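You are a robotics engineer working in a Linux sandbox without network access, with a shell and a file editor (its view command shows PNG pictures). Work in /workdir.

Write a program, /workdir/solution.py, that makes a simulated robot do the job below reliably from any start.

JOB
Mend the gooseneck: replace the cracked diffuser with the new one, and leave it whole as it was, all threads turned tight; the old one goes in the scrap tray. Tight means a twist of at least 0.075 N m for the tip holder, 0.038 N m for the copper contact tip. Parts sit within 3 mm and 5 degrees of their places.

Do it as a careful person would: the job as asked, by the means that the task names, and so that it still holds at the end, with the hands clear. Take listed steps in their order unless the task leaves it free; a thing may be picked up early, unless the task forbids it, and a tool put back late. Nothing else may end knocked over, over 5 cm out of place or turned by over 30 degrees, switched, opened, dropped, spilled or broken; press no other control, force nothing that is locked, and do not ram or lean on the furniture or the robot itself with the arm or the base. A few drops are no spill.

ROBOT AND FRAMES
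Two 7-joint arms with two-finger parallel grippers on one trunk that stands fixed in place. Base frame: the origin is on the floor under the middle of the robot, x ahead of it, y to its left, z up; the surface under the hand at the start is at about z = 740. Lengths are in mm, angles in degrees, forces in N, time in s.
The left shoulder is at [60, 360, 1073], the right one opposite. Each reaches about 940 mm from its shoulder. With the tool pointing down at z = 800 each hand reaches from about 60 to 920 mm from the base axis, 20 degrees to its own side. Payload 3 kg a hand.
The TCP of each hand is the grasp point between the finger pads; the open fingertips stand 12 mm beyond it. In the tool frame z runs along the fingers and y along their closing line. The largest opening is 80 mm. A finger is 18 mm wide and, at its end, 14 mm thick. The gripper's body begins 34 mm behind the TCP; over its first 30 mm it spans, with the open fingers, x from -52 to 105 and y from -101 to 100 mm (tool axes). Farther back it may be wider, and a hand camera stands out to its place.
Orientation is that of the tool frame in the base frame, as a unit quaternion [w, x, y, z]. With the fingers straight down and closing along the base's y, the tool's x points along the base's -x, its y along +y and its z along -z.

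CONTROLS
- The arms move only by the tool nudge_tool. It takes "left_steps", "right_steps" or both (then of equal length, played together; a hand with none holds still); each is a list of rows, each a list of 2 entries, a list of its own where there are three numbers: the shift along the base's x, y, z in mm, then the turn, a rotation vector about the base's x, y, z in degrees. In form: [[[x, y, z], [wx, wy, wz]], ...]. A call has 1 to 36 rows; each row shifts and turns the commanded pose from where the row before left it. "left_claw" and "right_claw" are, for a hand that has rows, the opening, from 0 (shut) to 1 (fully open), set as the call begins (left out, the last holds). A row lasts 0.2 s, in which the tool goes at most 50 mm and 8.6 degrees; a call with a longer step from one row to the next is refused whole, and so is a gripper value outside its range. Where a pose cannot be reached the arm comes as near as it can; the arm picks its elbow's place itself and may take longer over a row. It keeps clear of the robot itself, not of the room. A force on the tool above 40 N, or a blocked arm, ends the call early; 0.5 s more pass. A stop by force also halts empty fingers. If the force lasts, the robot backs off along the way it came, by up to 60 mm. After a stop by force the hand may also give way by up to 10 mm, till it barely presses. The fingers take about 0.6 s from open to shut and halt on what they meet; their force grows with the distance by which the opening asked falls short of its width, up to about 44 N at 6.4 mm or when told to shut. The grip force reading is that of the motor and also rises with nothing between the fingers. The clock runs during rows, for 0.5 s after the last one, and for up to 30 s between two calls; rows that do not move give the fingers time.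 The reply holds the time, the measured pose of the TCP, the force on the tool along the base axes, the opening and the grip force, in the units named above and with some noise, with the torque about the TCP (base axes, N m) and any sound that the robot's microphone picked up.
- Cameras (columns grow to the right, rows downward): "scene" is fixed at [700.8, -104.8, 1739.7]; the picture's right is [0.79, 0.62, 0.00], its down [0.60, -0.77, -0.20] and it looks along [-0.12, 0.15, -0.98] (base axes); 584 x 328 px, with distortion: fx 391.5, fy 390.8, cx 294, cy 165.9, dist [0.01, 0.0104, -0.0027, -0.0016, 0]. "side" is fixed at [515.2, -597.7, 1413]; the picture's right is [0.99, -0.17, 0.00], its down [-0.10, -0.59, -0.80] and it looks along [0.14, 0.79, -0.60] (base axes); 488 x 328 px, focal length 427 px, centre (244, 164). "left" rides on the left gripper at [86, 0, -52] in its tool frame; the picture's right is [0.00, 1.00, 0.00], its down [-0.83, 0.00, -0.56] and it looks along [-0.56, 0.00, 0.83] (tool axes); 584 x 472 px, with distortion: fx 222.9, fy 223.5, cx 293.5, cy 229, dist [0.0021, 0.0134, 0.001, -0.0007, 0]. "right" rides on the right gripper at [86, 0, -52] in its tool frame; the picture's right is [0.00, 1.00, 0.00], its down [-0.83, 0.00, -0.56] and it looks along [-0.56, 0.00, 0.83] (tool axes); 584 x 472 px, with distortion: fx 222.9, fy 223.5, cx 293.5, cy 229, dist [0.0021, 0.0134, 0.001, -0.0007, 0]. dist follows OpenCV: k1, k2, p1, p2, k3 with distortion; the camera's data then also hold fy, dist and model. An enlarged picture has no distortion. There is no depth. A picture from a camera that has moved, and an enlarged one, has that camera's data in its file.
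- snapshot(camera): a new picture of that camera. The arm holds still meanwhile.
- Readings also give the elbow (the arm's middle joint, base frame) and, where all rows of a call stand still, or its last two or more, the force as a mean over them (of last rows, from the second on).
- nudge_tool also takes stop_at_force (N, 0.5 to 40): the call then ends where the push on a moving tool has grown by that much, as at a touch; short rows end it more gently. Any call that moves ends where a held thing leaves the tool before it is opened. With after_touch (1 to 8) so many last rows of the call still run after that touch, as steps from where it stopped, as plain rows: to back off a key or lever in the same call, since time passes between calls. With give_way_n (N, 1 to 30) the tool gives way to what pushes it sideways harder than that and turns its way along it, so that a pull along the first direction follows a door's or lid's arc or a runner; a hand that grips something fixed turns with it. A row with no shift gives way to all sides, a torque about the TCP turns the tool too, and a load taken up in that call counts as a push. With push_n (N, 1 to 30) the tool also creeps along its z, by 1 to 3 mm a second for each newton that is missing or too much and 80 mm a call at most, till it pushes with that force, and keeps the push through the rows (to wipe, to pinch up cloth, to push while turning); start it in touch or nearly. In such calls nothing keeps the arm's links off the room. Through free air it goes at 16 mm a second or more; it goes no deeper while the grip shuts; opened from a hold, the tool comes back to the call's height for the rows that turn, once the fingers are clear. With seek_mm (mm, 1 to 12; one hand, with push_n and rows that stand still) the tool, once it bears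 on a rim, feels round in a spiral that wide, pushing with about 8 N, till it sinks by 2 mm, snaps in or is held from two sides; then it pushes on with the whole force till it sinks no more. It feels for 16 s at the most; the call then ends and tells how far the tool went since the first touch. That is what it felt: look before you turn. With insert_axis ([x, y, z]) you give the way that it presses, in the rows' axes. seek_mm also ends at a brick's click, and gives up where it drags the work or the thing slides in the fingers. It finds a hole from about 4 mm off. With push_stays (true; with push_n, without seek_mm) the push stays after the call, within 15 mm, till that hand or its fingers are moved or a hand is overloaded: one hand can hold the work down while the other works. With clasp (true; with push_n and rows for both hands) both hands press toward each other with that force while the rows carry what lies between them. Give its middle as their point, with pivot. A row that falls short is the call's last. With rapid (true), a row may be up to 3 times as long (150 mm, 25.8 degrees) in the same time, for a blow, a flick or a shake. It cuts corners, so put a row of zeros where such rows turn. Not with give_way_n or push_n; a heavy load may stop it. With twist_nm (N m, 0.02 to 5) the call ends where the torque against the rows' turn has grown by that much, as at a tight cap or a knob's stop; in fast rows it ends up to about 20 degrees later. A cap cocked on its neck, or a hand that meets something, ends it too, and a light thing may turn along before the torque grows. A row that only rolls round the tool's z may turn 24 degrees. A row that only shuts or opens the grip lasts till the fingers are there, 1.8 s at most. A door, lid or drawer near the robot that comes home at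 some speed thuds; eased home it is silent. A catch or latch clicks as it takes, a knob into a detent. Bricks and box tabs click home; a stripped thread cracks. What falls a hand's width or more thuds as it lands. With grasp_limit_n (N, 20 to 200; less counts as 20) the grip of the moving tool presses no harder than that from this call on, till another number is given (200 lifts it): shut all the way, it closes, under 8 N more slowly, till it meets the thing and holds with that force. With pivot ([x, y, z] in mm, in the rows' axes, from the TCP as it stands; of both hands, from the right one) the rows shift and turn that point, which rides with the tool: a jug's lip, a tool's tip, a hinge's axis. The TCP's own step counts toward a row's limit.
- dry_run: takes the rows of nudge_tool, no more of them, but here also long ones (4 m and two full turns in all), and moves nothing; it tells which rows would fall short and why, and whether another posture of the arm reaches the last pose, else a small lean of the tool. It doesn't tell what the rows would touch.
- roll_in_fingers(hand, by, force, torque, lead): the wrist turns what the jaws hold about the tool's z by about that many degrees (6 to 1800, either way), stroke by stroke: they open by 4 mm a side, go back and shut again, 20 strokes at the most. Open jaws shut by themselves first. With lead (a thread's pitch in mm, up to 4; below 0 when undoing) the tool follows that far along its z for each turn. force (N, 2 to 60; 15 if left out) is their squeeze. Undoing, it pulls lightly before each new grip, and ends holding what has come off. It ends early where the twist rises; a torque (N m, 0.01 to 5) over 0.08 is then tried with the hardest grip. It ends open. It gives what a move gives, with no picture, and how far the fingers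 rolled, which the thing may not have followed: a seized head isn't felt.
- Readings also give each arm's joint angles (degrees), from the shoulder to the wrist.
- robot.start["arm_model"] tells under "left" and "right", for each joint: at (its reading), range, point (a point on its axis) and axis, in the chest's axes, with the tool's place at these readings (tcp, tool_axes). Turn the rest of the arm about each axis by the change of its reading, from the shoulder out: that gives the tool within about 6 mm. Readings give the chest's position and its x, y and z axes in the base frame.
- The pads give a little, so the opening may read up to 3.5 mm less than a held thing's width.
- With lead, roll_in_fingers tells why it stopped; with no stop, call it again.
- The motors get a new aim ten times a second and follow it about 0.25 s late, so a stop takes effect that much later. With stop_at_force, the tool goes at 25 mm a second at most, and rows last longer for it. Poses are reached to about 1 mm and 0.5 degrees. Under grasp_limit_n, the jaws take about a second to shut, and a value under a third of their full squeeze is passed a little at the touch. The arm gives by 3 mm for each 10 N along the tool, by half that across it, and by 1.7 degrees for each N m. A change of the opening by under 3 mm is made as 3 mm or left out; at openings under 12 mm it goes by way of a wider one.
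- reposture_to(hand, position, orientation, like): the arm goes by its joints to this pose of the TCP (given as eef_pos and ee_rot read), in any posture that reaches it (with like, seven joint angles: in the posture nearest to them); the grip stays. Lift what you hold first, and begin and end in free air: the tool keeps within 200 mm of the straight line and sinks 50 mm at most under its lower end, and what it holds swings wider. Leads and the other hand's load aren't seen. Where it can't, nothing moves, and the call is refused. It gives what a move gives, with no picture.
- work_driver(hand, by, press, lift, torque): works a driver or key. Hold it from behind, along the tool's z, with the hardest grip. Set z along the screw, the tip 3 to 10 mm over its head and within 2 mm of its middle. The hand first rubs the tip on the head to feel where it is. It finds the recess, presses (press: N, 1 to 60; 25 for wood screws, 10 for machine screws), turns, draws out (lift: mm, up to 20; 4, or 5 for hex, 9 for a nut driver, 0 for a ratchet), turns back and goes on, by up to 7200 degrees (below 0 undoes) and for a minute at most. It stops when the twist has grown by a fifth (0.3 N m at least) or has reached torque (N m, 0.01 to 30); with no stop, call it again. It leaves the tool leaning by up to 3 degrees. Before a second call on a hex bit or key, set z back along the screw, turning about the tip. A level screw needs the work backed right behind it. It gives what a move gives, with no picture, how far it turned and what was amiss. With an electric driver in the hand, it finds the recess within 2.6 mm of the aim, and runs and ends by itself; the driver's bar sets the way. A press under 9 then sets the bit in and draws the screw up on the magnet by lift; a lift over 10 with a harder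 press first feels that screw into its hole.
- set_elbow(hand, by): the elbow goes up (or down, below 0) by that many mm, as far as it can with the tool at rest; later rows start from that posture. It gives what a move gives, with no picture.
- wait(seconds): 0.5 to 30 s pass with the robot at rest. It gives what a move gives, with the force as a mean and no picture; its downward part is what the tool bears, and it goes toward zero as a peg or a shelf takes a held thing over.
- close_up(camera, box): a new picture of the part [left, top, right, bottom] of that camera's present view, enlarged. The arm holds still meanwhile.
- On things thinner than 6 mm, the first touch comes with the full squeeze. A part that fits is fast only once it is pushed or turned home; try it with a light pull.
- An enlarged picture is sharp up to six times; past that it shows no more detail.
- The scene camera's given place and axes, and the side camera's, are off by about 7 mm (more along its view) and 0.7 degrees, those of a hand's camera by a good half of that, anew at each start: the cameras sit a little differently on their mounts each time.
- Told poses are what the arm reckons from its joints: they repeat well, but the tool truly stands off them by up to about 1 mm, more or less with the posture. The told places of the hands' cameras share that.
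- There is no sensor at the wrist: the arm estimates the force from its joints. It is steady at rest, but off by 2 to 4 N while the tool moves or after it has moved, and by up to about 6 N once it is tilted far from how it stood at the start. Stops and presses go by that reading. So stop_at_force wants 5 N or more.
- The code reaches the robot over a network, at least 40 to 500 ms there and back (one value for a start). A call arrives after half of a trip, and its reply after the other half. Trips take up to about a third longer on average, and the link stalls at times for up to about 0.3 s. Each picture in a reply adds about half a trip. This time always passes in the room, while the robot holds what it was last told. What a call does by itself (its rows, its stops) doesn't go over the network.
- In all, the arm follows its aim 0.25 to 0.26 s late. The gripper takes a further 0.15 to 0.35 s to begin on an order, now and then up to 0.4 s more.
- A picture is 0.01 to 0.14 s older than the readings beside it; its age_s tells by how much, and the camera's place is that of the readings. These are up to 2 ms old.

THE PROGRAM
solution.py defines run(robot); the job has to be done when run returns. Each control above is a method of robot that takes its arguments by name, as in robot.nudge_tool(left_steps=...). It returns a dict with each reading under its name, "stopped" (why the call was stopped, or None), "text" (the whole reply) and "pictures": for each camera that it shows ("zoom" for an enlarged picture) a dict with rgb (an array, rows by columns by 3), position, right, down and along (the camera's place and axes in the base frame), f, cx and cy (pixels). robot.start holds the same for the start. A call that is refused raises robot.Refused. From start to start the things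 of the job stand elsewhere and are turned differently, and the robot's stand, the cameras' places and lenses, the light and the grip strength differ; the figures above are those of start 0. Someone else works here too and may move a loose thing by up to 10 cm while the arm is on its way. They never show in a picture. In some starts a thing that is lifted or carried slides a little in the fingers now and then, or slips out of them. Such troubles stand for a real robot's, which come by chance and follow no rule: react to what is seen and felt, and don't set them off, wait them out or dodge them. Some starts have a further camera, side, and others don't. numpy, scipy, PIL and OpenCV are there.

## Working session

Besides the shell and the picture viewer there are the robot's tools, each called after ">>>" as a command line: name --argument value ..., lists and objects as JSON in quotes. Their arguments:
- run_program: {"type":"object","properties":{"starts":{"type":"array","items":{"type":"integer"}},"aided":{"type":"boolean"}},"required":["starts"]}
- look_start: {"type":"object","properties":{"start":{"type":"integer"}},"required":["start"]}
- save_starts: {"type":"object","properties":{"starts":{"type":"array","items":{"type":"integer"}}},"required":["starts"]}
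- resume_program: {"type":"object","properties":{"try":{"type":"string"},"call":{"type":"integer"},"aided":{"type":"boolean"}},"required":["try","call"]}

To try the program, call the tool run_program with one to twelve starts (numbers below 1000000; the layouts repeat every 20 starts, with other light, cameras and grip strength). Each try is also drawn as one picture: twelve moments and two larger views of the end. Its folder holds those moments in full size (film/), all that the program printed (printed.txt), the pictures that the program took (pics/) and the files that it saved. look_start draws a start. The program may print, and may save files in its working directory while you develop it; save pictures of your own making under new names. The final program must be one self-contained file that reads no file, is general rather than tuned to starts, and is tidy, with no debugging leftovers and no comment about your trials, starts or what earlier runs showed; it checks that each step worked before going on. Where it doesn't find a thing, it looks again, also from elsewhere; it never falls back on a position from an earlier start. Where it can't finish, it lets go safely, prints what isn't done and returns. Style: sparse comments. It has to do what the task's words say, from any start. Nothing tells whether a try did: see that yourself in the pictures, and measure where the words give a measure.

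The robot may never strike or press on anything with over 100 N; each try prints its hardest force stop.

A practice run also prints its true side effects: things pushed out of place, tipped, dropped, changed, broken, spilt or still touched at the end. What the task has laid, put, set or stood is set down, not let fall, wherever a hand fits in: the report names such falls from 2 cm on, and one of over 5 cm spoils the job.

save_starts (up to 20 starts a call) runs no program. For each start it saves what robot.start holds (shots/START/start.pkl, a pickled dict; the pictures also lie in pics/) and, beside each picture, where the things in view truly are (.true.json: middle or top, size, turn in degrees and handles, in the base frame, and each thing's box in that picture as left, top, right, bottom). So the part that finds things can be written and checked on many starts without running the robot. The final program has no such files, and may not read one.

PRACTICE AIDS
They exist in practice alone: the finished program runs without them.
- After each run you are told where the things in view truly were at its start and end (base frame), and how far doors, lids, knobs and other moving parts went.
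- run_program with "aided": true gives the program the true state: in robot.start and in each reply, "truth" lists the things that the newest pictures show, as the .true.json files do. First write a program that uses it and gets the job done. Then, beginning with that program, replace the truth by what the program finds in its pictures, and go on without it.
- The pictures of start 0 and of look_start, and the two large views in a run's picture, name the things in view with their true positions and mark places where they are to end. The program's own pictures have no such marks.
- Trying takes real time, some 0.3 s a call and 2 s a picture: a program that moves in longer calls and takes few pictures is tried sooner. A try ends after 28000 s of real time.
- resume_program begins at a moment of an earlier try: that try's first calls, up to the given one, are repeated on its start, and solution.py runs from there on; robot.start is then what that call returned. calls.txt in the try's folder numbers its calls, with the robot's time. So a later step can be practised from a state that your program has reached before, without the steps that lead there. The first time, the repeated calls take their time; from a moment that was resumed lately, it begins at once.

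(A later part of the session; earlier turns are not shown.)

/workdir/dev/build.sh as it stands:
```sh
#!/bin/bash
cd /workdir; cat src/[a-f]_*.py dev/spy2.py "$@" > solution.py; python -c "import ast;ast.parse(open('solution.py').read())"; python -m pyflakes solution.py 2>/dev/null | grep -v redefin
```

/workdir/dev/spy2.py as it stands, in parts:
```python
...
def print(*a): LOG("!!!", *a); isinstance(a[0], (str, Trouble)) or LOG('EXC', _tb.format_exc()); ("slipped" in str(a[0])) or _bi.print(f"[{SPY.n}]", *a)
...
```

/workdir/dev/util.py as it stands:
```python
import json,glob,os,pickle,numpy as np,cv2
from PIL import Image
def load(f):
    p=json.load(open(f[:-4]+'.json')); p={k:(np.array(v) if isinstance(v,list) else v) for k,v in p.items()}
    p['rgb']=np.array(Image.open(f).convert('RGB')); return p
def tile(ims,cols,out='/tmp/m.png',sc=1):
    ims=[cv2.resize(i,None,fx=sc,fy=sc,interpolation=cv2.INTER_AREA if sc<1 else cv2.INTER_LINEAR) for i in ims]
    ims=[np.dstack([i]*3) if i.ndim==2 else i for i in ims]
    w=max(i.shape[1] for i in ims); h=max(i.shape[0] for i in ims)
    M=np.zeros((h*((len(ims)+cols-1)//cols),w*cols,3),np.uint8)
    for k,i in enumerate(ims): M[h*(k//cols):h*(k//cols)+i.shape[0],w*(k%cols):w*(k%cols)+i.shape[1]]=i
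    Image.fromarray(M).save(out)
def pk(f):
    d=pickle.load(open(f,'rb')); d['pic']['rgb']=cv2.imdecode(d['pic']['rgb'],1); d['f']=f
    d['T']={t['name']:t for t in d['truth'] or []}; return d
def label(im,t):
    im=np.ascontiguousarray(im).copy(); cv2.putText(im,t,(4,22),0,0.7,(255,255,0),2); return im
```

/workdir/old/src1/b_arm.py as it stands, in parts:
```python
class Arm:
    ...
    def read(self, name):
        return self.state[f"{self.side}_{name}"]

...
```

>>> run_program --starts '[324,325,326,327,328,329,330,331,332,333,334,335]'

```text
start 324: the program ran to its end; ended at 544 s after 228 calls; force stops 0; side effects: none; picture: runs/053_start324/film.png
truly, at the start (base frame, mm): new diffuser middle [801.0, -158.0, 752.0], turned -151.0 degrees; copper contact tip middle [660.0, -60.0, 906.0], turned -90.0 degrees; copper gas nozzle middle [660.0, -60.0, 879.0], turned -90.0 degrees; scrap tray inside top [680.0, 210.0, 744.0], turned -90.0 degrees; scrap tray middle [680.0, 210.0, 755.0], turned -90.0 degrees
truly, at the end (base frame, mm): new diffuser middle [660.0, -60.0, 867.0], turned -171.0 degrees; copper gas nozzle middle [660.0, -60.0, 879.0], turned -90.0 degrees; cracked diffuser middle [678.0, 213.0, 756.0], turned -93.0 degrees; scrap tray inside top [680.0, 210.0, 744.0], turned -90.0 degrees
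The gooseneck is mended.

start 325: the program ran to its end; ended at 523 s after 218 calls; force stops 0; side effects: none; picture: runs/053_start325/film.png
truly, at the start (base frame, mm): new diffuser middle [528.0, 10.0, 752.0], turned 157.0 degrees; copper contact tip middle [660.0, 40.0, 906.0], turned -90.0 degrees; copper gas nozzle middle [660.0, 40.0, 879.0], turned -90.0 degrees; scrap tray inside top [680.0, 310.0, 744.0], turned -90.0 degrees; scrap tray middle [680.0, 310.0, 755.0], turned -90.0 degrees
truly, at the end (base frame, mm): new diffuser middle [660.0, 40.0, 867.0], turned 113.0 degrees; copper gas nozzle middle [661.0, 40.0, 879.0], turned -90.0 degrees; cracked diffuser middle [679.0, 311.0, 756.0], turned -90.0 degrees; scrap tray inside top [680.0, 310.0, 744.0], turned -90.0 degrees
The gooseneck is mended.

start 326: the program ran to its end; ended at 571 s after 252 calls; force stops 0; side effects: none; picture: runs/053_start326/film.png
truly, at the start (base frame, mm): new diffuser middle [804.0, -120.0, 752.0], turned -120.0 degrees; copper contact tip middle [660.0, -160.0, 906.0], turned -90.0 degrees; copper gas nozzle middle [660.0, -160.0, 879.0], turned -90.0 degrees; scrap tray inside top [680.0, 110.0, 744.0], turned -90.0 degrees; scrap tray middle [680.0, 110.0, 755.0], turned -90.0 degrees
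truly, at the end (base frame, mm): new diffuser middle [660.0, -160.0, 867.0], turned -141.0 degrees; copper gas nozzle middle [661.0, -160.0, 879.0], turned 92.0 degrees; cracked diffuser middle [678.0, 108.0, 756.0], turned -90.0 degrees; scrap tray inside top [680.0, 110.0, 744.0], turned -90.0 degrees
the nozzle slipped out of the fingers
The gooseneck is mended.

start 327: the program ran to its end; ended at 546 s after 226 calls; force stops 0; side effects: none; picture: runs/053_start327/film.png
truly, at the start (base frame, mm): new diffuser middle [710.0, -161.0, 752.0], turned 128.0 degrees; copper contact tip middle [660.0, -60.0, 906.0], turned -90.0 degrees; copper gas nozzle middle [660.0, -60.0, 879.0], turned -90.0 degrees; scrap tray inside top [680.0, 210.0, 744.0], turned -90.0 degrees
truly, at the end (base frame, mm): new diffuser middle [660.0, -60.0, 867.0], turned 138.0 degrees; copper contact tip middle [660.0, -60.0, 906.0], turned -91.0 degrees; copper gas nozzle middle [660.0, -59.0, 879.0], turned -86.0 degrees; cracked diffuser middle [679.0, 210.0, 756.0], turned -90.0 degrees; scrap tray inside top [680.0, 210.0, 744.0], turned -90.0 degrees
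The gooseneck is mended.

start 328: the program ran to its end; ended at 613 s after 223 calls; force stops 0; side effects: none; picture: runs/053_start328/film.png
truly, at the start (base frame, mm): new diffuser middle [805.0, -206.0, 752.0], turned 79.0 degrees; copper contact tip middle [660.0, -60.0, 906.0], turned -90.0 degrees; copper gas nozzle middle [660.0, -60.0, 879.0], turned -90.0 degrees; scrap tray inside top [680.0, 210.0, 744.0], turned -90.0 degrees; scrap tray middle [680.0, 210.0, 755.0], turned -90.0 degrees; gooseneck leaflet middle [929.0, 39.0, 873.0], turned -87.0 degrees
truly, at the end (base frame, mm): new diffuser middle [660.0, -60.0, 867.0], turned 25.0 degrees; copper contact tip middle [660.0, -60.0, 906.0], turned -91.0 degrees; copper gas nozzle middle [660.0, -60.0, 879.0], turned -90.0 degrees; cracked diffuser middle [679.0, 211.0, 756.0], turned -90.0 degrees; scrap tray inside top [680.0, 210.0, 744.0], turned -90.0 degrees
The gooseneck is mended.

start 329: the program ran to its end; ended at 530 s after 234 calls; force stops 0; side effects: none; picture: runs/053_start329/film.png
truly, at the start (base frame, mm): new diffuser middle [531.0, -268.0, 752.0], turned 61.0 degrees; copper contact tip middle [660.0, -60.0, 906.0], turned -90.0 degrees; copper gas nozzle middle [660.0, -60.0, 879.0], turned -90.0 degrees; scrap tray inside top [680.0, 210.0, 744.0], turned -90.0 degrees
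truly, at the end (base frame, mm): new diffuser middle [660.0, -60.0, 867.0], turned 12.0 degrees; copper gas nozzle middle [660.0, -60.0, 879.0], turned -90.0 degrees; cracked diffuser middle [679.0, 211.0, 756.0], turned -92.0 degrees; scrap tray inside top [680.0, 210.0, 744.0], turned -90.0 degrees
The gooseneck is mended.

start 330: the program ran to its end; ended at 541 s after 219 calls; force stops 0; side effects: none; picture: runs/053_start330/film.png
truly, at the start (base frame, mm): new diffuser middle [637.0, -243.0, 752.0], turned 176.0 degrees; copper contact tip middle [660.0, -160.0, 906.0], turned -90.0 degrees; copper gas nozzle middle [660.0, -160.0, 879.0], turned -90.0 degrees; scrap tray inside top [680.0, 110.0, 744.0], turned -90.0 degrees; scrap tray middle [680.0, 110.0, 755.0], turned -90.0 degrees
truly, at the end (base frame, mm): new diffuser middle [660.0, -160.0, 867.0], turned 135.0 degrees; copper gas nozzle middle [661.0, -160.0, 879.0], turned -90.0 degrees; cracked diffuser middle [680.0, 110.0, 756.0], turned -90.0 degrees; scrap tray inside top [680.0, 110.0, 744.0], turned -90.0 degrees
The gooseneck is mended.

start 331: the program ran to its end; ended at 540 s after 220 calls; force stops 0; side effects: none; picture: runs/053_start331/film.png
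truly, at the start (base frame, mm): new diffuser middle [754.0, -219.0, 752.0], turned -122.0 degrees; copper gas nozzle middle [710.0, -10.0, 879.0], turned -90.0 degrees; scrap tray inside top [730.0, 260.0, 744.0], turned -90.0 degrees
truly, at the end (base frame, mm): new diffuser middle [710.0, -10.0, 867.0], turned -132.0 degrees; tip holder middle [710.0, -10.0, 888.0], turned -90.0 degrees; copper gas nozzle middle [711.0, -10.0, 879.0], turned -89.0 degrees; cracked diffuser middle [729.0, 260.0, 756.0], turned -90.0 degrees; scrap tray inside top [730.0, 260.0, 744.0], turned -90.0 degrees
The gooseneck is mended.

start 332: the program ran to its end; ended at 582 s after 229 calls; force stops 0; side effects: none; picture: runs/053_start332/film.png
truly, at the start (base frame, mm): new diffuser middle [746.0, -130.0, 752.0], turned -165.0 degrees; copper contact tip middle [660.0, -10.0, 906.0], turned -90.0 degrees; copper gas nozzle middle [660.0, -10.0, 879.0], turned -90.0 degrees; scrap tray inside top [680.0, 260.0, 744.0], turned -90.0 degrees; scrap tray middle [680.0, 260.0, 755.0], turned -90.0 degrees
truly, at the end (base frame, mm): copper contact tip middle [660.0, -10.0, 906.0], turned -91.0 degrees; copper gas nozzle middle [661.0, -10.0, 879.0], turned -90.0 degrees; cracked diffuser middle [680.0, 260.0, 756.0], turned -90.0 degrees; scrap tray inside top [680.0, 260.0, 744.0], turned -90.0 degrees
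The gooseneck is mended.

start 333: the program ran to its end; ended at 538 s after 228 calls; force stops 0; side effects: none; picture: runs/053_start333/film.png
truly, at the start (base frame, mm): new diffuser middle [498.0, -202.0, 752.0], turned 122.0 degrees; copper contact tip middle [660.0, -60.0, 906.0], turned -90.0 degrees; copper gas nozzle middle [660.0, -60.0, 879.0], turned -90.0 degrees; scrap tray inside top [680.0, 210.0, 744.0], turned -90.0 degrees
truly, at the end (base frame, mm): new diffuser middle [660.0, -60.0, 867.0], turned 82.0 degrees; copper gas nozzle middle [660.0, -60.0, 879.0], turned -90.0 degrees; cracked diffuser middle [679.0, 212.0, 756.0], turned -90.0 degrees; scrap tray inside top [680.0, 210.0, 744.0], turned -90.0 degrees
The gooseneck is mended.

start 334: the program ran to its end; ended at 626 s after 249 calls; force stops 0; side effects: none; picture: runs/053_start334/film.png
truly, at the start (base frame, mm): new diffuser middle [768.0, -255.0, 752.0], turned -155.0 degrees; copper contact tip middle [710.0, -110.0, 906.0], turned -90.0 degrees; copper gas nozzle middle [710.0, -110.0, 879.0], turned -90.0 degrees; scrap tray inside top [730.0, 160.0, 744.0], turned -90.0 degrees; scrap tray middle [730.0, 160.0, 755.0], turned -90.0 degrees
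truly, at the end (base frame, mm): new diffuser middle [710.0, -110.0, 867.0], turned -162.0 degrees; copper gas nozzle middle [710.0, -110.0, 879.0], turned -90.0 degrees; cracked diffuser middle [729.0, 159.0, 756.0], turned -28.0 degrees; scrap tray inside top [730.0, 160.0, 744.0], turned -90.0 degrees
The gooseneck is mended.

start 335: the program ran to its end; ended at 973 s after 581 calls; force stops 0; side effects: none; picture: runs/053_start335/film.png
truly, at the start (base frame, mm): new diffuser middle [714.0, -184.0, 752.0], turned -167.0 degrees; copper contact tip middle [710.0, -110.0, 906.0], turned -90.0 degrees; copper gas nozzle middle [710.0, -110.0, 879.0], turned -90.0 degrees; scrap tray inside top [730.0, 160.0, 744.0], turned -90.0 degrees
truly, at the end (base frame, mm): new diffuser middle [710.0, -110.0, 867.0], turned 132.0 degrees; copper gas nozzle middle [710.0, -110.0, 879.0], turned -86.0 degrees; cracked diffuser middle [727.0, 161.0, 756.0], turned -69.0 degrees; scrap tray inside top [730.0, 160.0, 744.0], turned -90.0 degrees
the new diffuser has shifted in the fingers
the new diffuser has shifted in the fingers
the new diffuser has shifted in the fingers
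the new diffuser has shifted in the fingers
the new diffuser has shifted in the fingers
the new diffuser has shifted in the fingers
the new diffuser has shifted in the fingers
the new diffuser has shifted in the fingers
the new diffuser slipped out of the fingers
the new diffuser has shifted in the fingers
The gooseneck is mended.
```

```bash
cd /workdir && sed -n 80,140p dev/spy2.py; dev/build.sh 2>/dev/null; echo built
```

```text
        START['first'] = {k: v for k, v in robot.start.items() if k not in ('pictures', 'truth')}
        job = Job(Spy(robot))
    else:
        st = _pk.load(open(f'/workdir/runs/{resume[0]}/st/{resume[1]:03d}.pk', 'rb')); START = st['start']
        spy = Spy(robot, resume[1]); now = robot.start; spy.start = dict(START['first'], pictures=START['pictures'])
        job = Job(spy); job.__dict__.update(st['job']); job.stand_yaw = st['job'].get('stand_yaw', 90); job.place_post(job.post); job.tray = Tray(*st['tray']); job.leaflet = st['leaflet'] and Leaflet(*st['leaflet'])
        if 'left_eef_pos' not in now: now = spy.wait(seconds=0.5)
        for h, s in zip(job.hands, st['hands']): h.__dict__.update(s); h.note(now)
        for p, s in zip(job.parts, st['parts']): p.__dict__.update(s)
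    SPY.job = job
    return job
def guarded(job, steps):
    try: job.mend(steps)
    except Exception as e: LOG(_tb.format_exc()); print('CRASH', repr(e)[:100])
def run(robot):
    job = make_job(robot); guarded(job, job.steps())
built
```

>>> run_program --starts '[335,332]' --aided true

```text
start 335: the program ran to its end; ended at 654 s after 333 calls; force stops 0; side effects: none; picture: runs/054_start335/film.png
truly, at the start (base frame, mm): new diffuser middle [714.0, -184.0, 752.0], turned -167.0 degrees; copper contact tip middle [710.0, -110.0, 906.0], turned -90.0 degrees; copper gas nozzle middle [710.0, -110.0, 879.0], turned -90.0 degrees; scrap tray inside top [730.0, 160.0, 744.0], turned -90.0 degrees
truly, at the end (base frame, mm): new diffuser middle [710.0, -110.0, 867.0], turned -95.0 degrees; copper gas nozzle middle [711.0, -110.0, 879.0], turned -90.0 degrees; cracked diffuser middle [727.0, 159.0, 756.0], turned -32.0 degrees; scrap tray inside top [730.0, 160.0, 744.0], turned -90.0 degrees
[155] the new diffuser has shifted in the fingers
[181] the new diffuser has shifted in the fingers
[207] the new diffuser has shifted in the fingers
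[333] The gooseneck is mended.

start 332: the program ran to its end; ended at 580 s after 224 calls; force stops 0; side effects: none; picture: runs/054_start332/film.png
truly, at the start (base frame, mm): new diffuser middle [746.0, -130.0, 752.0], turned -165.0 degrees; copper contact tip middle [660.0, -10.0, 906.0], turned -90.0 degrees; copper gas nozzle middle [660.0, -10.0, 879.0], turned -90.0 degrees; scrap tray inside top [680.0, 260.0, 744.0], turned -90.0 degrees; scrap tray middle [680.0, 260.0, 755.0], turned -90.0 degrees
truly, at the end (base frame, mm): copper contact tip middle [660.0, -10.0, 906.0], turned -90.0 degrees; copper gas nozzle middle [660.0, -10.0, 879.0], turned -90.0 degrees; cracked diffuser middle [681.0, 259.0, 756.0], turned -90.0 degrees; scrap tray inside top [680.0, 260.0, 744.0], turned -90.0 degrees
[224] The gooseneck is mended.
```

```bash
cd /workdir && awk '/=== STEP.*fit the new/{f=1} f' runs/054_start335/log.txt | grep -v " dry " | head -75 | cut -c1-230; echo; grep "REC new" runs/054_start332/log.txt | tail -2 | cut -c1-200
```

```text
=== STEP 136 ['fit the new diffuser']
  137 t298 nudg l  [420.0, 480.0, 1130.6] y0.1 p-0.1 F[-0.3, 2.7, -0.3] w79.6 g0 
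  138 t301 nudg r _claw=1.0 [698.5, -189.4, 1004.7] y14.7 p-0.2 F[-1.4, -1.1, 0.1] w79.8 g0 
      fit@139 DIFFUSER [ 714.   -185.73  739.94] [0. 0. 1.] 0.88
      REC new diffuser True 0.88 tint [ 0.8  -0.09 -0.11] foot_h -0.7  TRUE [714.0, -184.0, 752.0] tilt 0
      WAY right new diffuser (np.float64(8.46182784784145), array([ 714.04, -185.72,  755.94]), -50, 0, 42.8, array([0., 0., 0.]))
  141 t304 nudg r _claw=0.53 [713.7, -186.2, 1005.5] y-49.8 p0.2 F[-2.0, 0.4, -0.6] w42.8 g0 
  142 t306 nudg r  [714.1, -185.4, 791.7] y-49.7 p-0.1 F[-1.8, -0.2, -0.1] w42.8 g0 
      fit@143 DIFFUSER [ 714.17 -185.49  740.49] [ 0. -0.  1.] 0.86
      REC new diffuser True 0.86 tint [ 0.06 -0.03  0.03] foot_h -0.1  TRUE [714.0, -184.0, 752.0] tilt 0
      ENDS False cos 0.72 bore 0.97 chamfer 0.29  TRUE [714.0, -184.0, 752.0] tilt 0
  144 t308 nudg r force=8.0 [713.6, -185.8, 764.7] y-50.2 p-0.2 F[-1.4, -1.2, 0.1] w42.8 g0 
  145 t309 nudg r  [713.6, -185.9, 764.9] y-50.2 p-0.2 F[-1.3, -1.2, 0.1] w42.8 g0 
  146 t310 nudg r  [715.0, -185.0, 764.8] y-50.2 p-0.2 F[-1.1, -1.1, -0.5] w42.8 g0 
  147 t310 nudg r  [714.6, -186.1, 764.9] y-50.2 p-0.2 F[-0.9, -1.3, -0.7] w42.8 g0 
  148 t311 nudg r  [713.6, -185.9, 765.0] y-50.2 p-0.2 F[0.0, -0.9, 0.2] w42.8 g0 
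  149 t312 nudg r force=8.0 [713.7, -185.8, 756.4] y-50.2 p-0.2 F[-2.4, -1.4, 0.2] w42.8 g0 
  150 t314 nudg r _claw=0.0 [713.7, -185.6, 756.4] y-50.2 p-0.2 F[-2.4, -1.1, 1.6] w17.2 g35 
  151 t316 nudg r  [714.4, -186.3, 775.8] y-50.2 p-0.2 F[-0.9, -0.4, -0.5] w17.2 g35 
  152 t318 nudg r  [713.4, -185.7, 932.2] y-50.2 p-0.2 F[-1.1, -0.1, -0.3] w17.2 g34 
  153 t320 nudg r  [710.2, -110.1, 932.5] y0.1 p0.0 F[-1.3, -0.3, 0.2] w17.2 g35 
      fit@154 DIFFUSER [ 710.44 -110.64  916.45] [0. 0. 1.] 0.66
      fit@155 DIFFUSER [ 701.46 -110.32  911.93] [0.68 0.05 0.74] 0.80
      HELD new diffuser True [ 8.74 -0.2  20.57] lean 42.6 foot-post [ -8.53   0.49 171.33]  TRUE [710.0, -110.0, 927.0] tilt 0
!!! the new diffuser has shifted in the fingers
  156 t323 nudg r  [785.0, -285.6, 931.6] y9.8 p0.0 F[-0.7, -0.3, -1.3] w17.2 g35 
      fit@158 DIFFUSER [ 784.39 -283.71  909.19] [0.52 0.14 0.84] 0.35
      fit@159 DIFFUSER [ 784.71 -286.04  915.67] [0. 0. 1.] 0.76
      HELD new diffuser True [ 0.37 -0.45 15.93] lean 0.3 foot-post [  74.72 -175.23  175.07]  TRUE [785.0, -285.0, 927.0] tilt 0
      WAY right new diffuser (np.float64(9.521892879403232), array([ 785.23, -285.4 ,  756.61]), 10, np.float64(0.0), 35.2, array([0., 0., 0.]))
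  161 t325 nudg r  [785.5, -285.7, 932.5] y10.3 p0.0 F[-1.2, -0.2, -1.0] w17.0 g35 
  162 t327 nudg r  [785.0, -285.3, 794.1] y10.2 p0.3 F[-1.0, 0.3, 0.1] w17.0 g35 
  163 t331 nudg r force=6.0 [785.4, -285.3, 756.3] y10.2 p0.2 F[-1.0, 0.3, 1.6] w17.0 g35 stopped in row 16 (right hand): TOUCH; 
  164 t332 nudg r _claw=0.44 [785.5, -285.3, 756.3] y10.2 p0.2 F[-0.8, 0.4, 1.4] w35.1 g0 
  165 t334 nudg r  [785.3, -285.3, 781.7] y10.2 p0.2 F[-1.4, -0.7, 0.8] w35.1 g0 
  166 t336 nudg r  [785.0, -285.8, 1005.1] y10.2 p0.3 F[-1.7, -1.1, -0.7] w35.1 g0 
      fit@167 DIFFUSER [ 784.67 -285.88  739.54] [ 0. -0.  1.] 0.89
      REC new diffuser True 0.89 tint [ 0.86 -0.09 -0.11] foot_h -1.1  TRUE [785.0, -285.0, 752.0] tilt 0
  168 t337 nudg r _claw=1.0 [765.1, -287.4, 1005.8] y5.7 p-0.2 F[-1.4, -0.9, -0.6] w80.0 g0 
      fit@169 DIFFUSER [ 784.61 -285.62  739.98] [ 0. -0.  1.] 0.89
      REC new diffuser True 0.89 tint [ 0.82 -0.08 -0.11] foot_h -0.6  TRUE [785.0, -285.0, 752.0] tilt 0
      WAY right new diffuser (np.float64(1.542977174160154), array([ 784.64, -285.66,  755.98]), -10, 0, 42.8, array([0., 0., 0.]))
  171 t339 nudg r _claw=0.53 [784.3, -285.7, 1005.4] y-9.9 p-0.2 F[-0.9, -0.5, -0.3] w43.0 g0 
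  172 t341 nudg r  [785.1, -286.0, 791.3] y-10.4 p0.1 F[-1.5, -0.1, 1.2] w43.0 g0 
      fit@173 DIFFUSER [ 785.11 -285.52  740.51] [ 0. -0.  1.] 0.87
      REC new diffuser True 0.87 tint [ 0.75 -0.08 -0.11] foot_h -0.1  TRUE [785.0, -285.0, 752.0] tilt 0
      ENDS False cos 0.71 bore 0.83 chamfer 0.30  TRUE [785.0, -285.0, 752.0] tilt 0
  174 t343 nudg r force=8.0 [785.1, -285.6, 765.0] y-10.4 p0.0 F[-0.4, -0.9, 1.2] w43.0 g0 
  175 t344 nudg r force=8.0 [784.9, -285.3, 756.3] y-10.4 p0.0 F[-1.2, -0.2, 0.0] w43.0 g0 
  176 t346 nudg r _claw=0.0 [784.8, -285.4, 756.0] y-10.4 p0.0 F[-1.3, -0.4, -0.2] w18.3 g35 
  177 t348 nudg r  [784.8, -285.4, 776.1] y-10.4 p0.0 F[-0.3, -0.6, -0.3] w18.3 g35 
  178 t350 nudg r  [784.4, -285.1, 932.4] y-10.4 p0.3 F[-2.0, -0.3, 0.6] w18.3 g35 
  179 t352 nudg r  [710.4, -110.7, 931.9] y0.2 p-0.1 F[-0.4, -0.4, 0.0] w18.3 g35 
      fit@180 DIFFUSER [ 710.66 -111.02  916.43] [ 0.01 -0.    1.  ] 0.68
      fit@181 DIFFUSER [ 700.19 -111.19  913.12] [0.68 0.05 0.74] 0.81
      HELD new diffuser True [10.17 -0.45 18.8 ] lean 42.4 foot-post [ -9.8   -0.39 172.52]  TRUE [710.0, -110.0, 928.0] tilt 0
!!! the new diffuser has shifted in the fingers
  182 t355 nudg r  [784.4, -286.3, 931.3] y9.8 p0.1 F[-1.2, -0.4, -0.6] w18.3 g35 
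      fit@184 DIFFUSER [ 782.66 -285.22  910.28] [0.62 0.16 0.77] 0.36
      fit@185 DIFFUSER [ 785.2  -286.08  915.96] [ 0.01 -0.    1.  ] 0.79
      HELD new diffuser True [-0.79  0.06 15.35] lean 0.4 foot-post [  75.21 -175.27  175.36]  TRUE [785.0, -285.0, 927.0] tilt 0
      WAY right new diffuser (np.float64(9.533767234371156), array([ 784.13, -285.99,  756.01]), 10, np.float64(0.0), 36.3, array([0., 0., 0.]))
  187 t357 nudg r  [785.0, -286.1, 932.5] y10.2 p-0.0 F[-1.3, -0.3, 0.0] w18.3 g35 
  188 t359 nudg r  [784.0, -285.5, 793.9] y10.2 p0.0 F[-2.2, -0.4, 0.1] w18.3 g35 
  189 t363 nudg r force=6.0 [784.3, -286.0, 756.1] y10.2 p0.0 F[-0.8, -0.3, 0.6] w18.3 g35 stopped in row 16 (right hand): TOUCH; 
  190 t364 nudg r _claw=0.45 [784.3, -286.0, 756.1] y10.2 p0.0 F[-0.8, -0.3, 0.6] w36.3 g0 
  191 t366 nudg r  [783.9, -285.9, 780.8] y10.2 p0.0 F[-1.2, 0.0, -0.8] w36.3 g0 
  192 t368 nudg r  [783.3, -285.1, 1006.1] y9.8 p-0.2 F[-0.7, -0.4, -0.5] w36.3 g0 
      fit@193 DIFFUSER [ 784.31 -286.1   739.82] [ 0. -0.  1.] 0.91
      REC new diffuser True 0.91 tint [ 0.84 -0.08 -0.11] foot_h -0.8  TRUE [785.0, -285.0, 752.0] tilt 0
  194 t369 nudg r _claw=1.0 [764.6, -288.6, 1005.2] y6.0 p0.1 F[-0.7, -0.3, 0.1] w79.6 g0 
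      fit@195 DIFFUSER [ 784.29 -286.26  739.94] [ 0. -0.  1.] 0.89
      REC new diffuser True 0.89 tint [ 0.85 -0.09 -0.11] foot_h -0.7  TRUE [785.0, -285.0, 752.0] tilt 0
      WAY right new diffuser (np.float64(1.6402011885808903), array([ 784.3 , -286.31,  755.94]), 10, 0, 42.8, array([0., 0., 0.]))
  197 t371 nudg r _claw=0.53 [784.5, -286.6, 1005.8] y9.9 p0.0 F[-0.9, -0.7, 0.5] w42.4 g0 

      REC new diffuser True 0.92 tint [ 0.6  -0.01 -0.03] foot_h 0.1  TRUE [746.0, -130.0, 752.0] tilt 0
      REC new diffuser True 0.88 tint [ 0.59 -0.   -0.02] foot_h 114.9  TRUE [660.0, -10.0, 867.0] tilt 0
```

```bash
cd /workdir && cat dev/show.py | head -40; python dev/show.py 3 1 054_start335:154,155,159,180,181,185; cat src/b_sight.py
```

```text
exec(open('dev/lib.py').read())
ims=[]
for a in sys.argv[3:]:
    r,ns=a.split(':')
    for n in ns.split(','):
        for f in glob.glob(f'runs/{r}/d/{int(n):03d}_*.pk'):
            d=pk(f); v=View(d['pic']); im=np.clip(v.rgb.astype(float)*min(2.5,110/np.median(v.rgb)),0,255).astype(np.uint8); t=''
            for sh,(foot,axis,share),eye,axes in d['fits']:
                v.eye,v.axes=eye,axes; im=draw(v,globals()[sh],foot,axis,im=im); t+=f' {sh[:3]} {share:.2f}'
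            ims.append(label(im,f'{r[-2:]}:{n}'+t))
tile(ims,int(sys.argv[1]),sc=float(sys.argv[2]))


TONES = np.array([[1 / 3, 2, 0], [1 / 3, -2, 2], [1 / 3, 0, -2]], np.float32)


def tones_of(rgb):
    """Brightness, red over green and green over blue, all as logarithms."""
    return np.log(rgb.astype(np.float32) + 16) @ TONES


class View:
    """An undistorted picture with its camera; mount corrects the camera's told place."""

    def __init__(self, picture, mount=None):
        self.rgb, self.f = picture["rgb"], picture["f"]
        self.centre = np.array([picture["cx"], picture["cy"]])
        if picture.get("dist") is not None:
            lens = np.array([[self.f, 0, picture["cx"]], [0, self.f, picture["cy"]], [0, 0, 1]])
            told = lens.copy()
            told[1, 1] = picture.get("fy", self.f)
            maps = cv2.initUndistortRectifyMap(told, np.array(picture["dist"]), None, lens,
                                               self.rgb.shape[1::-1], cv2.CV_32FC1)
            self.rgb = cv2.remap(self.rgb, *maps, cv2.INTER_LINEAR, borderMode=cv2.BORDER_REPLICATE)
        self.size = np.array(self.rgb.shape[1::-1])
        self.told = np.array(picture["position"], float), np.column_stack([picture[k] for k in ("right", "down", "along")])
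        self.remount(np.zeros(6) if mount is None else mount)
        self.tones = tones_of(self.rgb)

    def remount(self, mount):
        pos, axes = self.told
        self.eye, self.axes = pos + axes @ mount[:3], axes @ turn(mount[3:])
        return self

    def depth(self, points):
        return (points - self.eye) @ self.axes[:, 2]

    def project(self, points):
        local = (points - self.eye) @ self.axes
        return local[..., :2] / np.maximum(local[..., 2:], 1) * self.f + self.centre

    def shows(self, pixels, margin=0):
        return np.all((pixels >= margin) & (pixels <= self.size - 1 - margin), -1)

    def ray(self, pixels):
        flat = (np.asarray(pixels, float) - self.centre) / self.f
        return np.concatenate([flat, np.ones_like(flat[..., :1])], -1) @ self.axes.T

    def on_level(self, pixels, z):
        ray = self.ray(pixels)
        return self.eye + ray * (z - self.eye[2]) / np.minimum(ray[..., 2:], -1e-3)


def sample(image, pixels):
    flat = pixels.reshape(-1, pixels.shape[-2], 2).astype(np.float32)
    values = cv2.remap(image, flat, None, cv2.INTER_LINEAR, borderMode=cv2.BORDER_REPLICATE)
    return values.reshape(pixels.shape[:-1] + image.shape[2:])


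class Shape:
    """A turned part: its outline and the rings that show as edges, each as (radius, height)."""

    def __init__(self, outline, rings, bore=0.0, facets=(0, 0)):
        self.outline, self.rings, self.bore, self.facets = np.array(outline, float), rings, bore, facets
        self.radius, self.length = self.outline.max(0)

    def radius_at(self, height):
        return np.interp(height, self.outline[:, 1], self.outline[:, 0], left=0, right=0)

    def skin(self, foot, axis, eye):
        """Points just under the side that faces the eye."""
        heights = np.linspace(0.05, 0.95, 12)[:, None] * self.length
        side = unit(np.cross(axis, eye - foot))
        out = heading(np.linspace(-50, 50, 7))[:, None, :2] @ [np.cross(side, axis), side]
        return foot + heights * axis + 0.88 * self.radius_at(heights) * out

    def contour(self, foot, axis, eye, step=1.0):
        """The visible edge points and their tangents."""
        frame = np.array([*across(axis), axis])
        eye = frame @ (eye - foot)
        points, tangents = [], []
        for radius, height in self.rings:
            angles = np.linspace(0, 360, max(12, int(2 * np.pi * radius / step)), endpoint=False)
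            points.append(radius * heading(angles) + height * UP)
            tangents.append(heading(angles + 90))
        for (r0, h0), (r1, h1) in zip(self.outline, self.outline[1:]):
            if h1 - h0 < 1.5 or self.facets[0] < (h0 + h1) / 2 < self.facets[1]:
                continue
            slope = (r1 - r0) / (h1 - h0)
            graze = (r0 + slope * (eye[2] - h0)) / max(np.hypot(*eye[:2]), 1e-6)
            heights = np.arange(h0 + step / 2, h1, step)[:, None]
            for side in (-1, 1) if abs(graze) < 1 else ():
                out = heading(bearing(eye) + side * np.degrees(np.arccos(graze)))
                points.append((r0 + slope * (heights - h0)) * out + heights * UP)
                tangents.append(np.tile(unit(slope * out + UP), (len(heights), 1)))
        points, tangents = np.vstack(points), np.vstack(tangents)
        path = points[:, None] + unit(eye - points)[:, None] * np.geomspace(0.3, 90, 28)[:, None]
        spread = np.hypot(path[..., 0], path[..., 1])
        seen = ~np.any((spread < self.radius_at(path[..., 2]) - 0.06) & (spread > self.bore + 0.06), 1)
        return foot + points[seen] @ frame, tangents[seen] @ frame


def image_normals(view, points, tangents):
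    pixels = view.project(points)
    along = unit(view.project(points + 0.05 * tangents) - pixels)
    return pixels, along[:, ::-1] * [1, -1]


class EdgeMaps:
    """Edge strength by direction at half size, to slide contours over a picture."""
    BINS = 12

    def __init__(self, view):
        self.view = view
        tones = cv2.GaussianBlur(cv2.resize(view.tones, None, fx=0.5, fy=0.5, interpolation=cv2.INTER_AREA), (0, 0), 0.9)
        dx, dy = (cv2.Sobel(tones, -1, a, 1 - a, scale=0.125) for a in (1, 0))
        angles = np.pi * np.arange(self.BINS) / self.BINS
        slopes = np.array([np.linalg.norm(dx * np.float32(np.cos(a)) + dy * np.float32(np.sin(a)), axis=2) for a in angles])
        pure = np.maximum(slopes - 1.5 * np.roll(slopes, self.BINS // 2, 0), 0)
        self.maps = [cv2.GaussianBlur(m / (m + 0.03), (0, 0), 1.0) for m in pure]

    def slide(self, pixels, normals, reach):
        """The best score and the shift in pixels, within reach, that gives it; reach may be a pair."""
        half = (np.minimum(reach, self.view.size * 0.7) / 2).astype(int) + 1
        width, height = 2 * half + 1
        total = np.zeros((height, width), np.float32)
        bins = np.round(np.arctan2(normals[:, 1], normals[:, 0]) / np.pi * self.BINS).astype(int) % self.BINS
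        for (x, y), k in zip(np.round((pixels - 0.5) / 2).astype(int) - half, bins):
            part = self.maps[k][max(y, 0):max(y + height, 0), max(x, 0):max(x + width, 0)]
            total[max(-y, 0):max(-y, 0) + part.shape[0], max(-x, 0):max(-x, 0) + part.shape[1]] += part
        _, best, _, at = cv2.minMaxLoc(total)
        return best / len(pixels), 2.0 * (np.array(at) - half)


def edges_along(image, pixels, normals, reach):
    """The clarity of the edges within reach along each normal, in half pixels, and their exact distances."""
    steps = np.arange(-reach - 1.5, reach + 1.6, 0.5)
    lines = pixels[:, None] + normals[:, None] * steps[:, None]
    sideways = normals[:, None, ::-1] * [1.5, -1.5]
    profile = sum(sample(image, lines + k * sideways) for k in (-1, 0, 1)) / 3
    profile = profile / (profile.mean(1, keepdims=True) + 16) @ TONES
    strength = np.linalg.norm(profile[:, 4:] - profile[:, :-4], axis=2) / 2
    before, here, after = strength[:, :-2], strength[:, 1:-1], strength[:, 2:]
    clarity = np.where((here > before) & (here >= after), here ** 2 / (here ** 2 + 0.022 ** 2), 0)
    fine = 0.25 * (after - before) / np.maximum(2 * here - before - after, 1e-6)
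    return clarity, steps[3:-3] + np.clip(fine, -0.25, 0.25)


def consensus(slopes, clarity, gaps, amounts, reach, count=1200):
    """The change of pose, out of many drawn from a few edges each, that puts most of the contour on edges."""
    odds = (clarity ** 3 * np.exp(-2 * (gaps / reach) ** 2)).ravel() + 1e-9
    drawn = np.random.default_rng(0).choice(odds.size, (count, len(amounts) + 1), p=odds / odds.sum())
    rows = slopes[drawn // gaps.shape[1]]
    wanted = np.einsum("hkd,hk->hd", rows, gaps.ravel()[drawn]) - amounts
    changes = np.linalg.solve(rows.transpose(0, 2, 1) @ rows + np.eye(len(amounts)), wanted[..., None])[..., 0]
    changes[0] = 0
    table = np.pad(ndimage.grey_dilation(clarity, structure=-0.03 * np.arange(-6.0, 7)[None] ** 2), ((0, 0), (1, 1)))
    cells = np.clip(np.round((changes @ slopes.T + reach) * 2).astype(int) + 1, 0, table.shape[1] - 1)
    scores = table[np.arange(len(table)), cells].mean(1) - 0.005 * ((amounts + changes) ** 2).sum(1)
    return changes[np.argmax(scores)]


def refine(view, shape, foot, axis, freedoms, hidden=None, reaches=(16, 9, 4)):
    """Fits a shape's contour to the picture.

    Each freedom is a shift in mm and a turn in degrees about the middle, as large as is likely.
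    Returns the foot, the axis and the share of the contour that lies on an edge.
    """
    image = cv2.GaussianBlur(view.rgb.astype(np.float32), (0, 0), 0.9)
    shifts, turns = np.array(freedoms, float).transpose(1, 0, 2)
    start, start_axis = foot + axis * shape.length / 2, axis
    middle, amounts, share = start, np.zeros(len(shifts)), 0.0
    for reach in reaches:
        points, tangents = shape.contour(foot, axis, view.eye, max(0.4, 4 * view.depth(start) / view.f))
        keep = view.shows(view.project(points), 4) & (True if hidden is None else ~hidden(points))
        if keep.sum() < max(12, 0.3 * len(keep)):
            return foot, axis, 0.0
        points = points[keep]
        pixels, normals = image_normals(view, points, tangents[keep])
        clarity, gaps = edges_along(image, pixels, normals, reach)
        motions = shifts[:, None] + np.cross(np.radians(turns)[:, None], points - middle)
        slopes = ((view.project(points + 0.01 * motions) - pixels) * normals).sum(-1).T / 0.01
        change = consensus(slopes, clarity, gaps, amounts, reach)
        for _ in range(6):
            votes = clarity * np.exp(-0.5 * ((gaps - (slopes @ change)[:, None]) / 1.5) ** 2)
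            best = np.arange(len(votes)), votes.argmax(1)
            weighted = slopes.T * votes[best] * 0.3
            change = np.linalg.solve(weighted @ slopes + np.eye(len(amounts)), weighted @ gaps[best] - amounts)
        amounts += change
        middle, axis = start + amounts @ shifts, turn(amounts @ turns) @ start_axis
        foot, share = middle - axis * shape.length / 2, float(votes[best].mean())
    return foot, axis, share


def locate(view, shape, guesses, reach, freedoms, hidden=None, level=True, tries=3, possible=lambda foot, axis: True):
    """Slides each guessed foot and axis by up to reach mm, on its level or across the view, and refines the best."""
    edges, found = EdgeMaps(view), []
    for foot, axis in guesses:
        middle = foot + axis * shape.length / 2
        scale = view.f / view.depth(middle)
        points, tangents = shape.contour(foot, axis, view.eye, max(0.7, 7 / scale))
        keep = slice(None) if hidden is None else ~hidden(points)
        score, shift = edges.slide(*image_normals(view, points[keep], tangents[keep]), np.multiply(reach, scale))
        pixel = view.project(middle) + shift
        moved = view.on_level(pixel, middle[2]) if level else view.eye + view.ray(pixel) * view.depth(middle)
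        found.append((score, foot + moved - middle, axis))
    tried, best = [], (*guesses[0], 0.0)
    for _, foot, axis in sorted(found, key=lambda entry: -entry[0]):
        ends = np.array([foot, foot + axis * shape.length])
        if len(tried) < tries and all(np.abs(ends - other).max() > 1.5 for other in tried) and possible(foot, axis):
            tried.append(ends)
            fit = refine(view, shape, foot, axis, freedoms, hidden)
            if fit[2] > best[2] and possible(*fit[:2]):
                best = fit
    return best


def slides(directions, size):
    return [(size * np.asarray(d, float), np.zeros(3)) for d in directions]


def swings(directions, size):
    return [(np.zeros(3), size * np.asarray(d, float)) for d in directions]


DIFFUSER = Shape([(8.9, 0), (9.38, 0.5), (9.38, 22.98), (8.9, 23.5)],
                 [(9.38, 0.5), (9.38, 22.98), (6.31, 23.5), (6.31, 0.5), (6.83, 0)], bore=6.31)
HOLDER = Shape([(8.85, 0), (8.95, 2.5), (7.5, 2.51), (7.5, 18), (5.03, 18.01), (4.9, 33), (2.75, 41)],
               [(8.85, 0.3), (8.95, 2.5), (5, 18.05), (2.77, 41), (0.66, 41.05)], facets=(2.5, 18))
NOZZLE = Shape([(12.88, 0), (12.82, 62), (10.42, 84)], [(12.8, 0.1), (11.34, 76), (10.43, 84), (7.85, 84)], 7.85)
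TIP_FACE = Shape([(2.77, -0.1), (2.77, 0)], [(2.77, 0), (0.66, 0.05)])
NOZZLE_MOUTH = Shape([(2.77, -0.1), (2.77, 0)], [(10.43, 0.5), (7.85, 0.5), (2.77, 0), (0.66, 0.05)])
BORE, CHAMFER = (Shape([(radius, -0.1), (radius, 0)], [(radius, 0)]) for radius in (6.31, 6.83))


def ends_mixed_up(view, foot, axis):
    """Whether a diffuser's fit is the wrong way round: the true foot has a chamfer in the bore."""
    middle = foot + axis * DIFFUSER.length / 2
    ray = unit(view.eye - middle)
    out = axis * np.sign(axis @ ray)
    freedoms = slides(across(ray), 0.3) + slides([ray], 1)
    face, _, bore = refine(view, BORE, middle + out * DIFFUSER.length / 2, out, freedoms, reaches=(6, 3))
    chamfer = refine(view, CHAMFER, face + 0.5 * out, out, slides(across(ray), 0.02), reaches=(3,))[2]
    return out @ ray > 0.45 and bore > 0.7 and (chamfer > 0.55) == (axis @ ray > 0)
```

View /tmp/m.png

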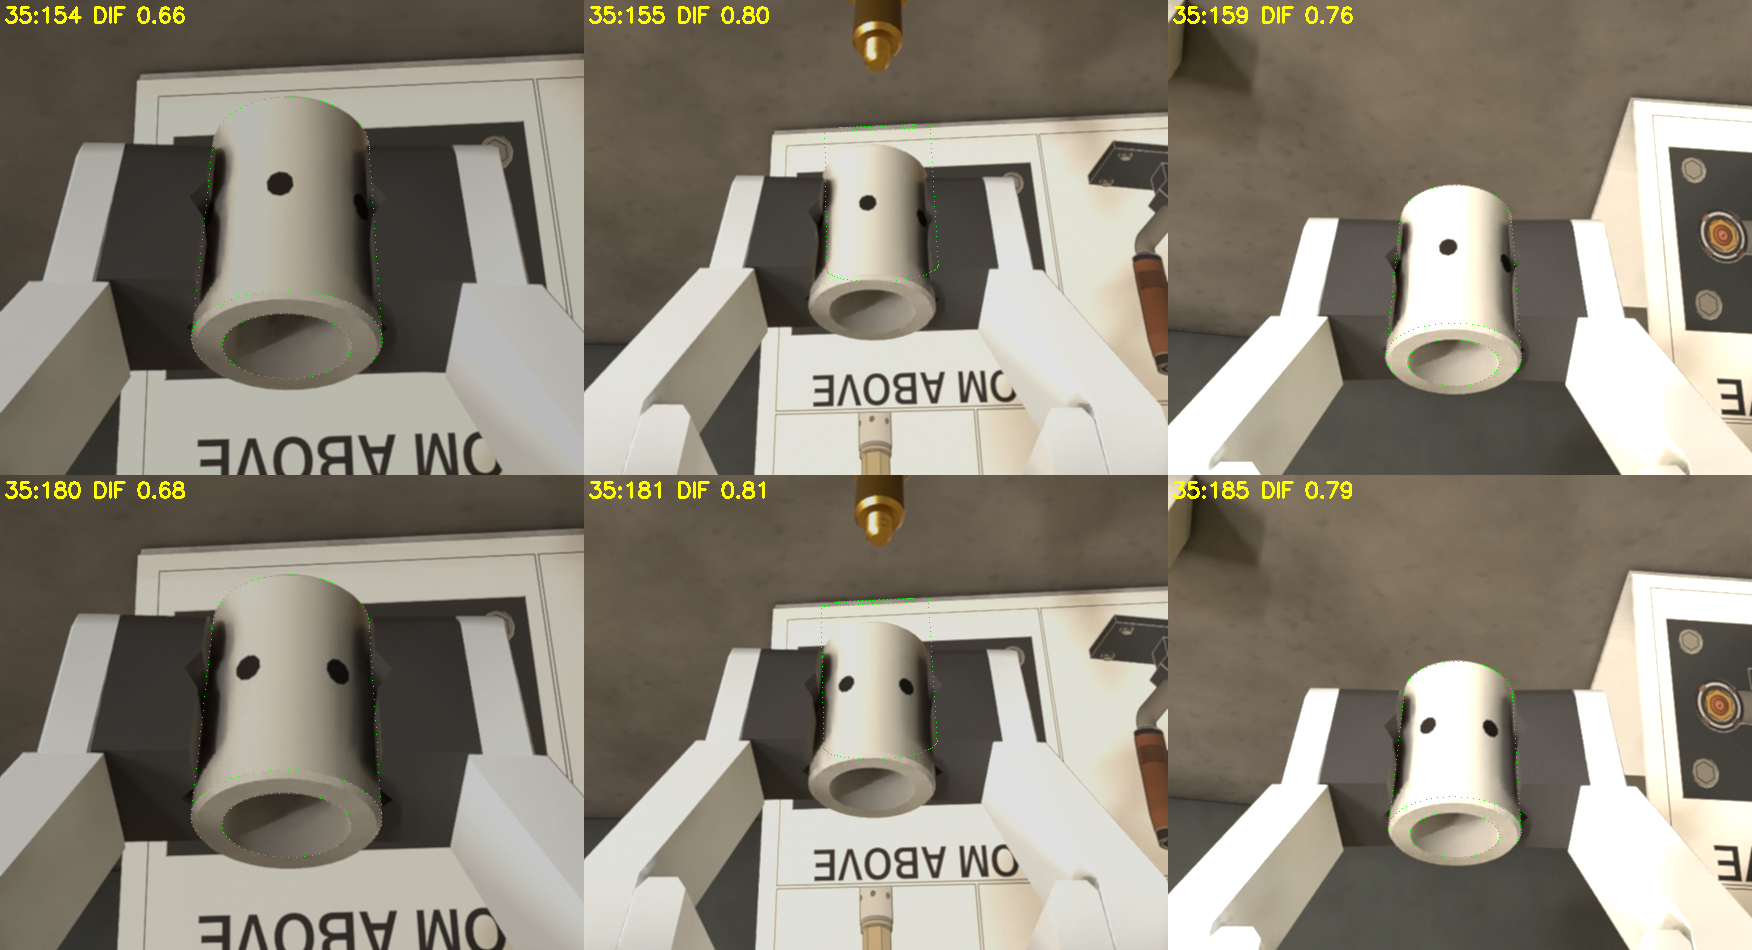

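```bash
cd /workdir && cat dev/lib.py | head -30; cat > dev/held.py <<'E'
import sys,re,glob,numpy as np,collections
rows=[]
for run in sorted(sum((glob.glob(a) for a in sys.argv[1:]),[])):
    try: L=open(run+'/log.txt').read().split('\n')
    except: continue
    fits=[];yaw=0;pos=None
    for l in L:
        m=re.match(r'  (\d+) t(\d+) (\w+) ([lr]) (.*?)\[([^\]]*)\] y(\S+) p(\S+)',l)
        if m: yaw=float(m[7]); fits=[]; pos=np.array(eval(m[6]))
        m=re.match(r'\s+fit@(\d+) \w+ \[(.*?)\] \[(.*?)\] ([\d.]+)',l)
        if m: fits.append((int(m[1]),np.array(m[2].split(),float),np.array(m[3].split(),float),float(m[4])))
        m=re.match(r'\s+HELD (.*?) (True|False) .*foot-post \[(.*?)\](?:.*TRUE \[(.*?)\] tilt (\d+))?',l)
        if m and fits:
            over=np.hypot(*np.array(m[3].split(),float)[:2])<25
            rows.append((run[5:],m[1],over,yaw,fits,m[4] and np.array(eval(m[4])),m[5] and int(m[5]))); fits=[]
G=collections.defaultdict(list)
LEN={'nozzle':84,'tip holder':17,'new diffuser':23.5,'cracked diffuser':23.5}
for run,name,over,yaw,fits,c,tilt in rows:
    n,f,a,s=fits[0]
    if c is None: continue
    t=np.degrees(np.arccos(min(1,abs(a[2]))))
    ok=abs(t-min(tilt,180-tilt))<6 and np.linalg.norm(f+a*LEN[name]/2-c)<3.5
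    G[name,'post' if over else 'else',int(round(abs(yaw)/180)) if over else '-',ok].append((s,run,n))
for k in sorted(G,key=str):
    v=sorted(G[k]); s=np.array([x[0] for x in v]); print(k,len(v),np.percentile(s,[0,5,25,50,100]).round(2),[f'{r}:{n}' for _,r,n in (v[:2] if k[3] else v[-2:])])
E
python dev/held.py 'runs/03[0-9]_*' 'runs/04*' 'runs/054*'
```

```text
import sys; sys.path.insert(0,'dev')
from util import *
for f in sorted(glob.glob('src/[a-f]_*.py')): exec(compile(open(f).read(),f,'exec'))
RUNS=['016_start1']+['017_start%d'%i for i in (2,5,6,7,9,13)]
def draw(view,shape,foot,axis,col=(0,255,0),im=None,hidden=None,sc=1):
    im=cv2.resize(view.rgb,None,fx=sc,fy=sc,interpolation=cv2.INTER_CUBIC) if im is None else im
    p,t=shape.contour(foot,axis,view.eye,0.8)
    if hidden is not None: p=p[~hidden(p)]
    for u in view.project(p): cv2.circle(im,tuple(np.round((u+0.5)*sc-0.5).astype(int).tolist()),0,col,2 if sc>1 else 1)
    return im
def pose(d,side='right'):
    w,x,y,z=d['state'][side+'_ee_rot']; return np.array(d['state'][side+'_eef_pos']),Rotation.from_quat([x,y,z,w]).as_matrix()
np.set_printoptions(precision=2,suppress=True,linewidth=170)
('cracked diffuser', 'else', '-', np.False_) 6 [0.21 0.25 0.37 0.42 0.57] ['032_start77:93', '048_start212:97']
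('cracked diffuser', 'else', '-', np.True_) 65 [0.61 0.76 0.84 0.87 0.92] ['030_start52:123', '054_start335:96']
('new diffuser', 'else', '-', np.False_) 5 [0.33 0.33 0.33 0.35 0.38] ['054_start335:184', '054_start335:210']
('new diffuser', 'else', '-', np.True_) 8 [0.82 0.82 0.84 0.87 0.96] ['033_start57:222', '033_start57:193']
('new diffuser', 'post', 0, np.False_) 1 [0.49 0.49 0.49 0.49 0.49] ['030_start56:187']
('new diffuser', 'post', 0, np.True_) 193 [0.66 0.74 0.77 0.79 0.91] ['054_start335:154', '054_start335:206']
('nozzle', 'else', '-', np.True_) 78 [0.63 0.86 0.89 0.89 0.94] ['031_start66:55', '033_start56:315']
('nozzle', 'post', 0, np.True_) 183 [0.86 0.87 0.89 0.9  0.91] ['031_start65:193', '031_start67:206']
('tip holder', 'else', '-', np.False_) 1 [0. 0. 0. 0. 0.] ['032_start75:72']
('tip holder', 'else', '-', np.True_) 78 [0.87 0.88 0.92 0.93 0.97] ['030_start56:615', '030_start56:638']
('tip holder', 'post', 1, np.False_) 1 [0.47 0.47 0.47 0.47 0.47] ['031_start68:157']
('tip holder', 'post', 1, np.True_) 189 [0.88 0.9  0.91 0.93 0.95] ['030_start56:824', '030_start50:227']
```

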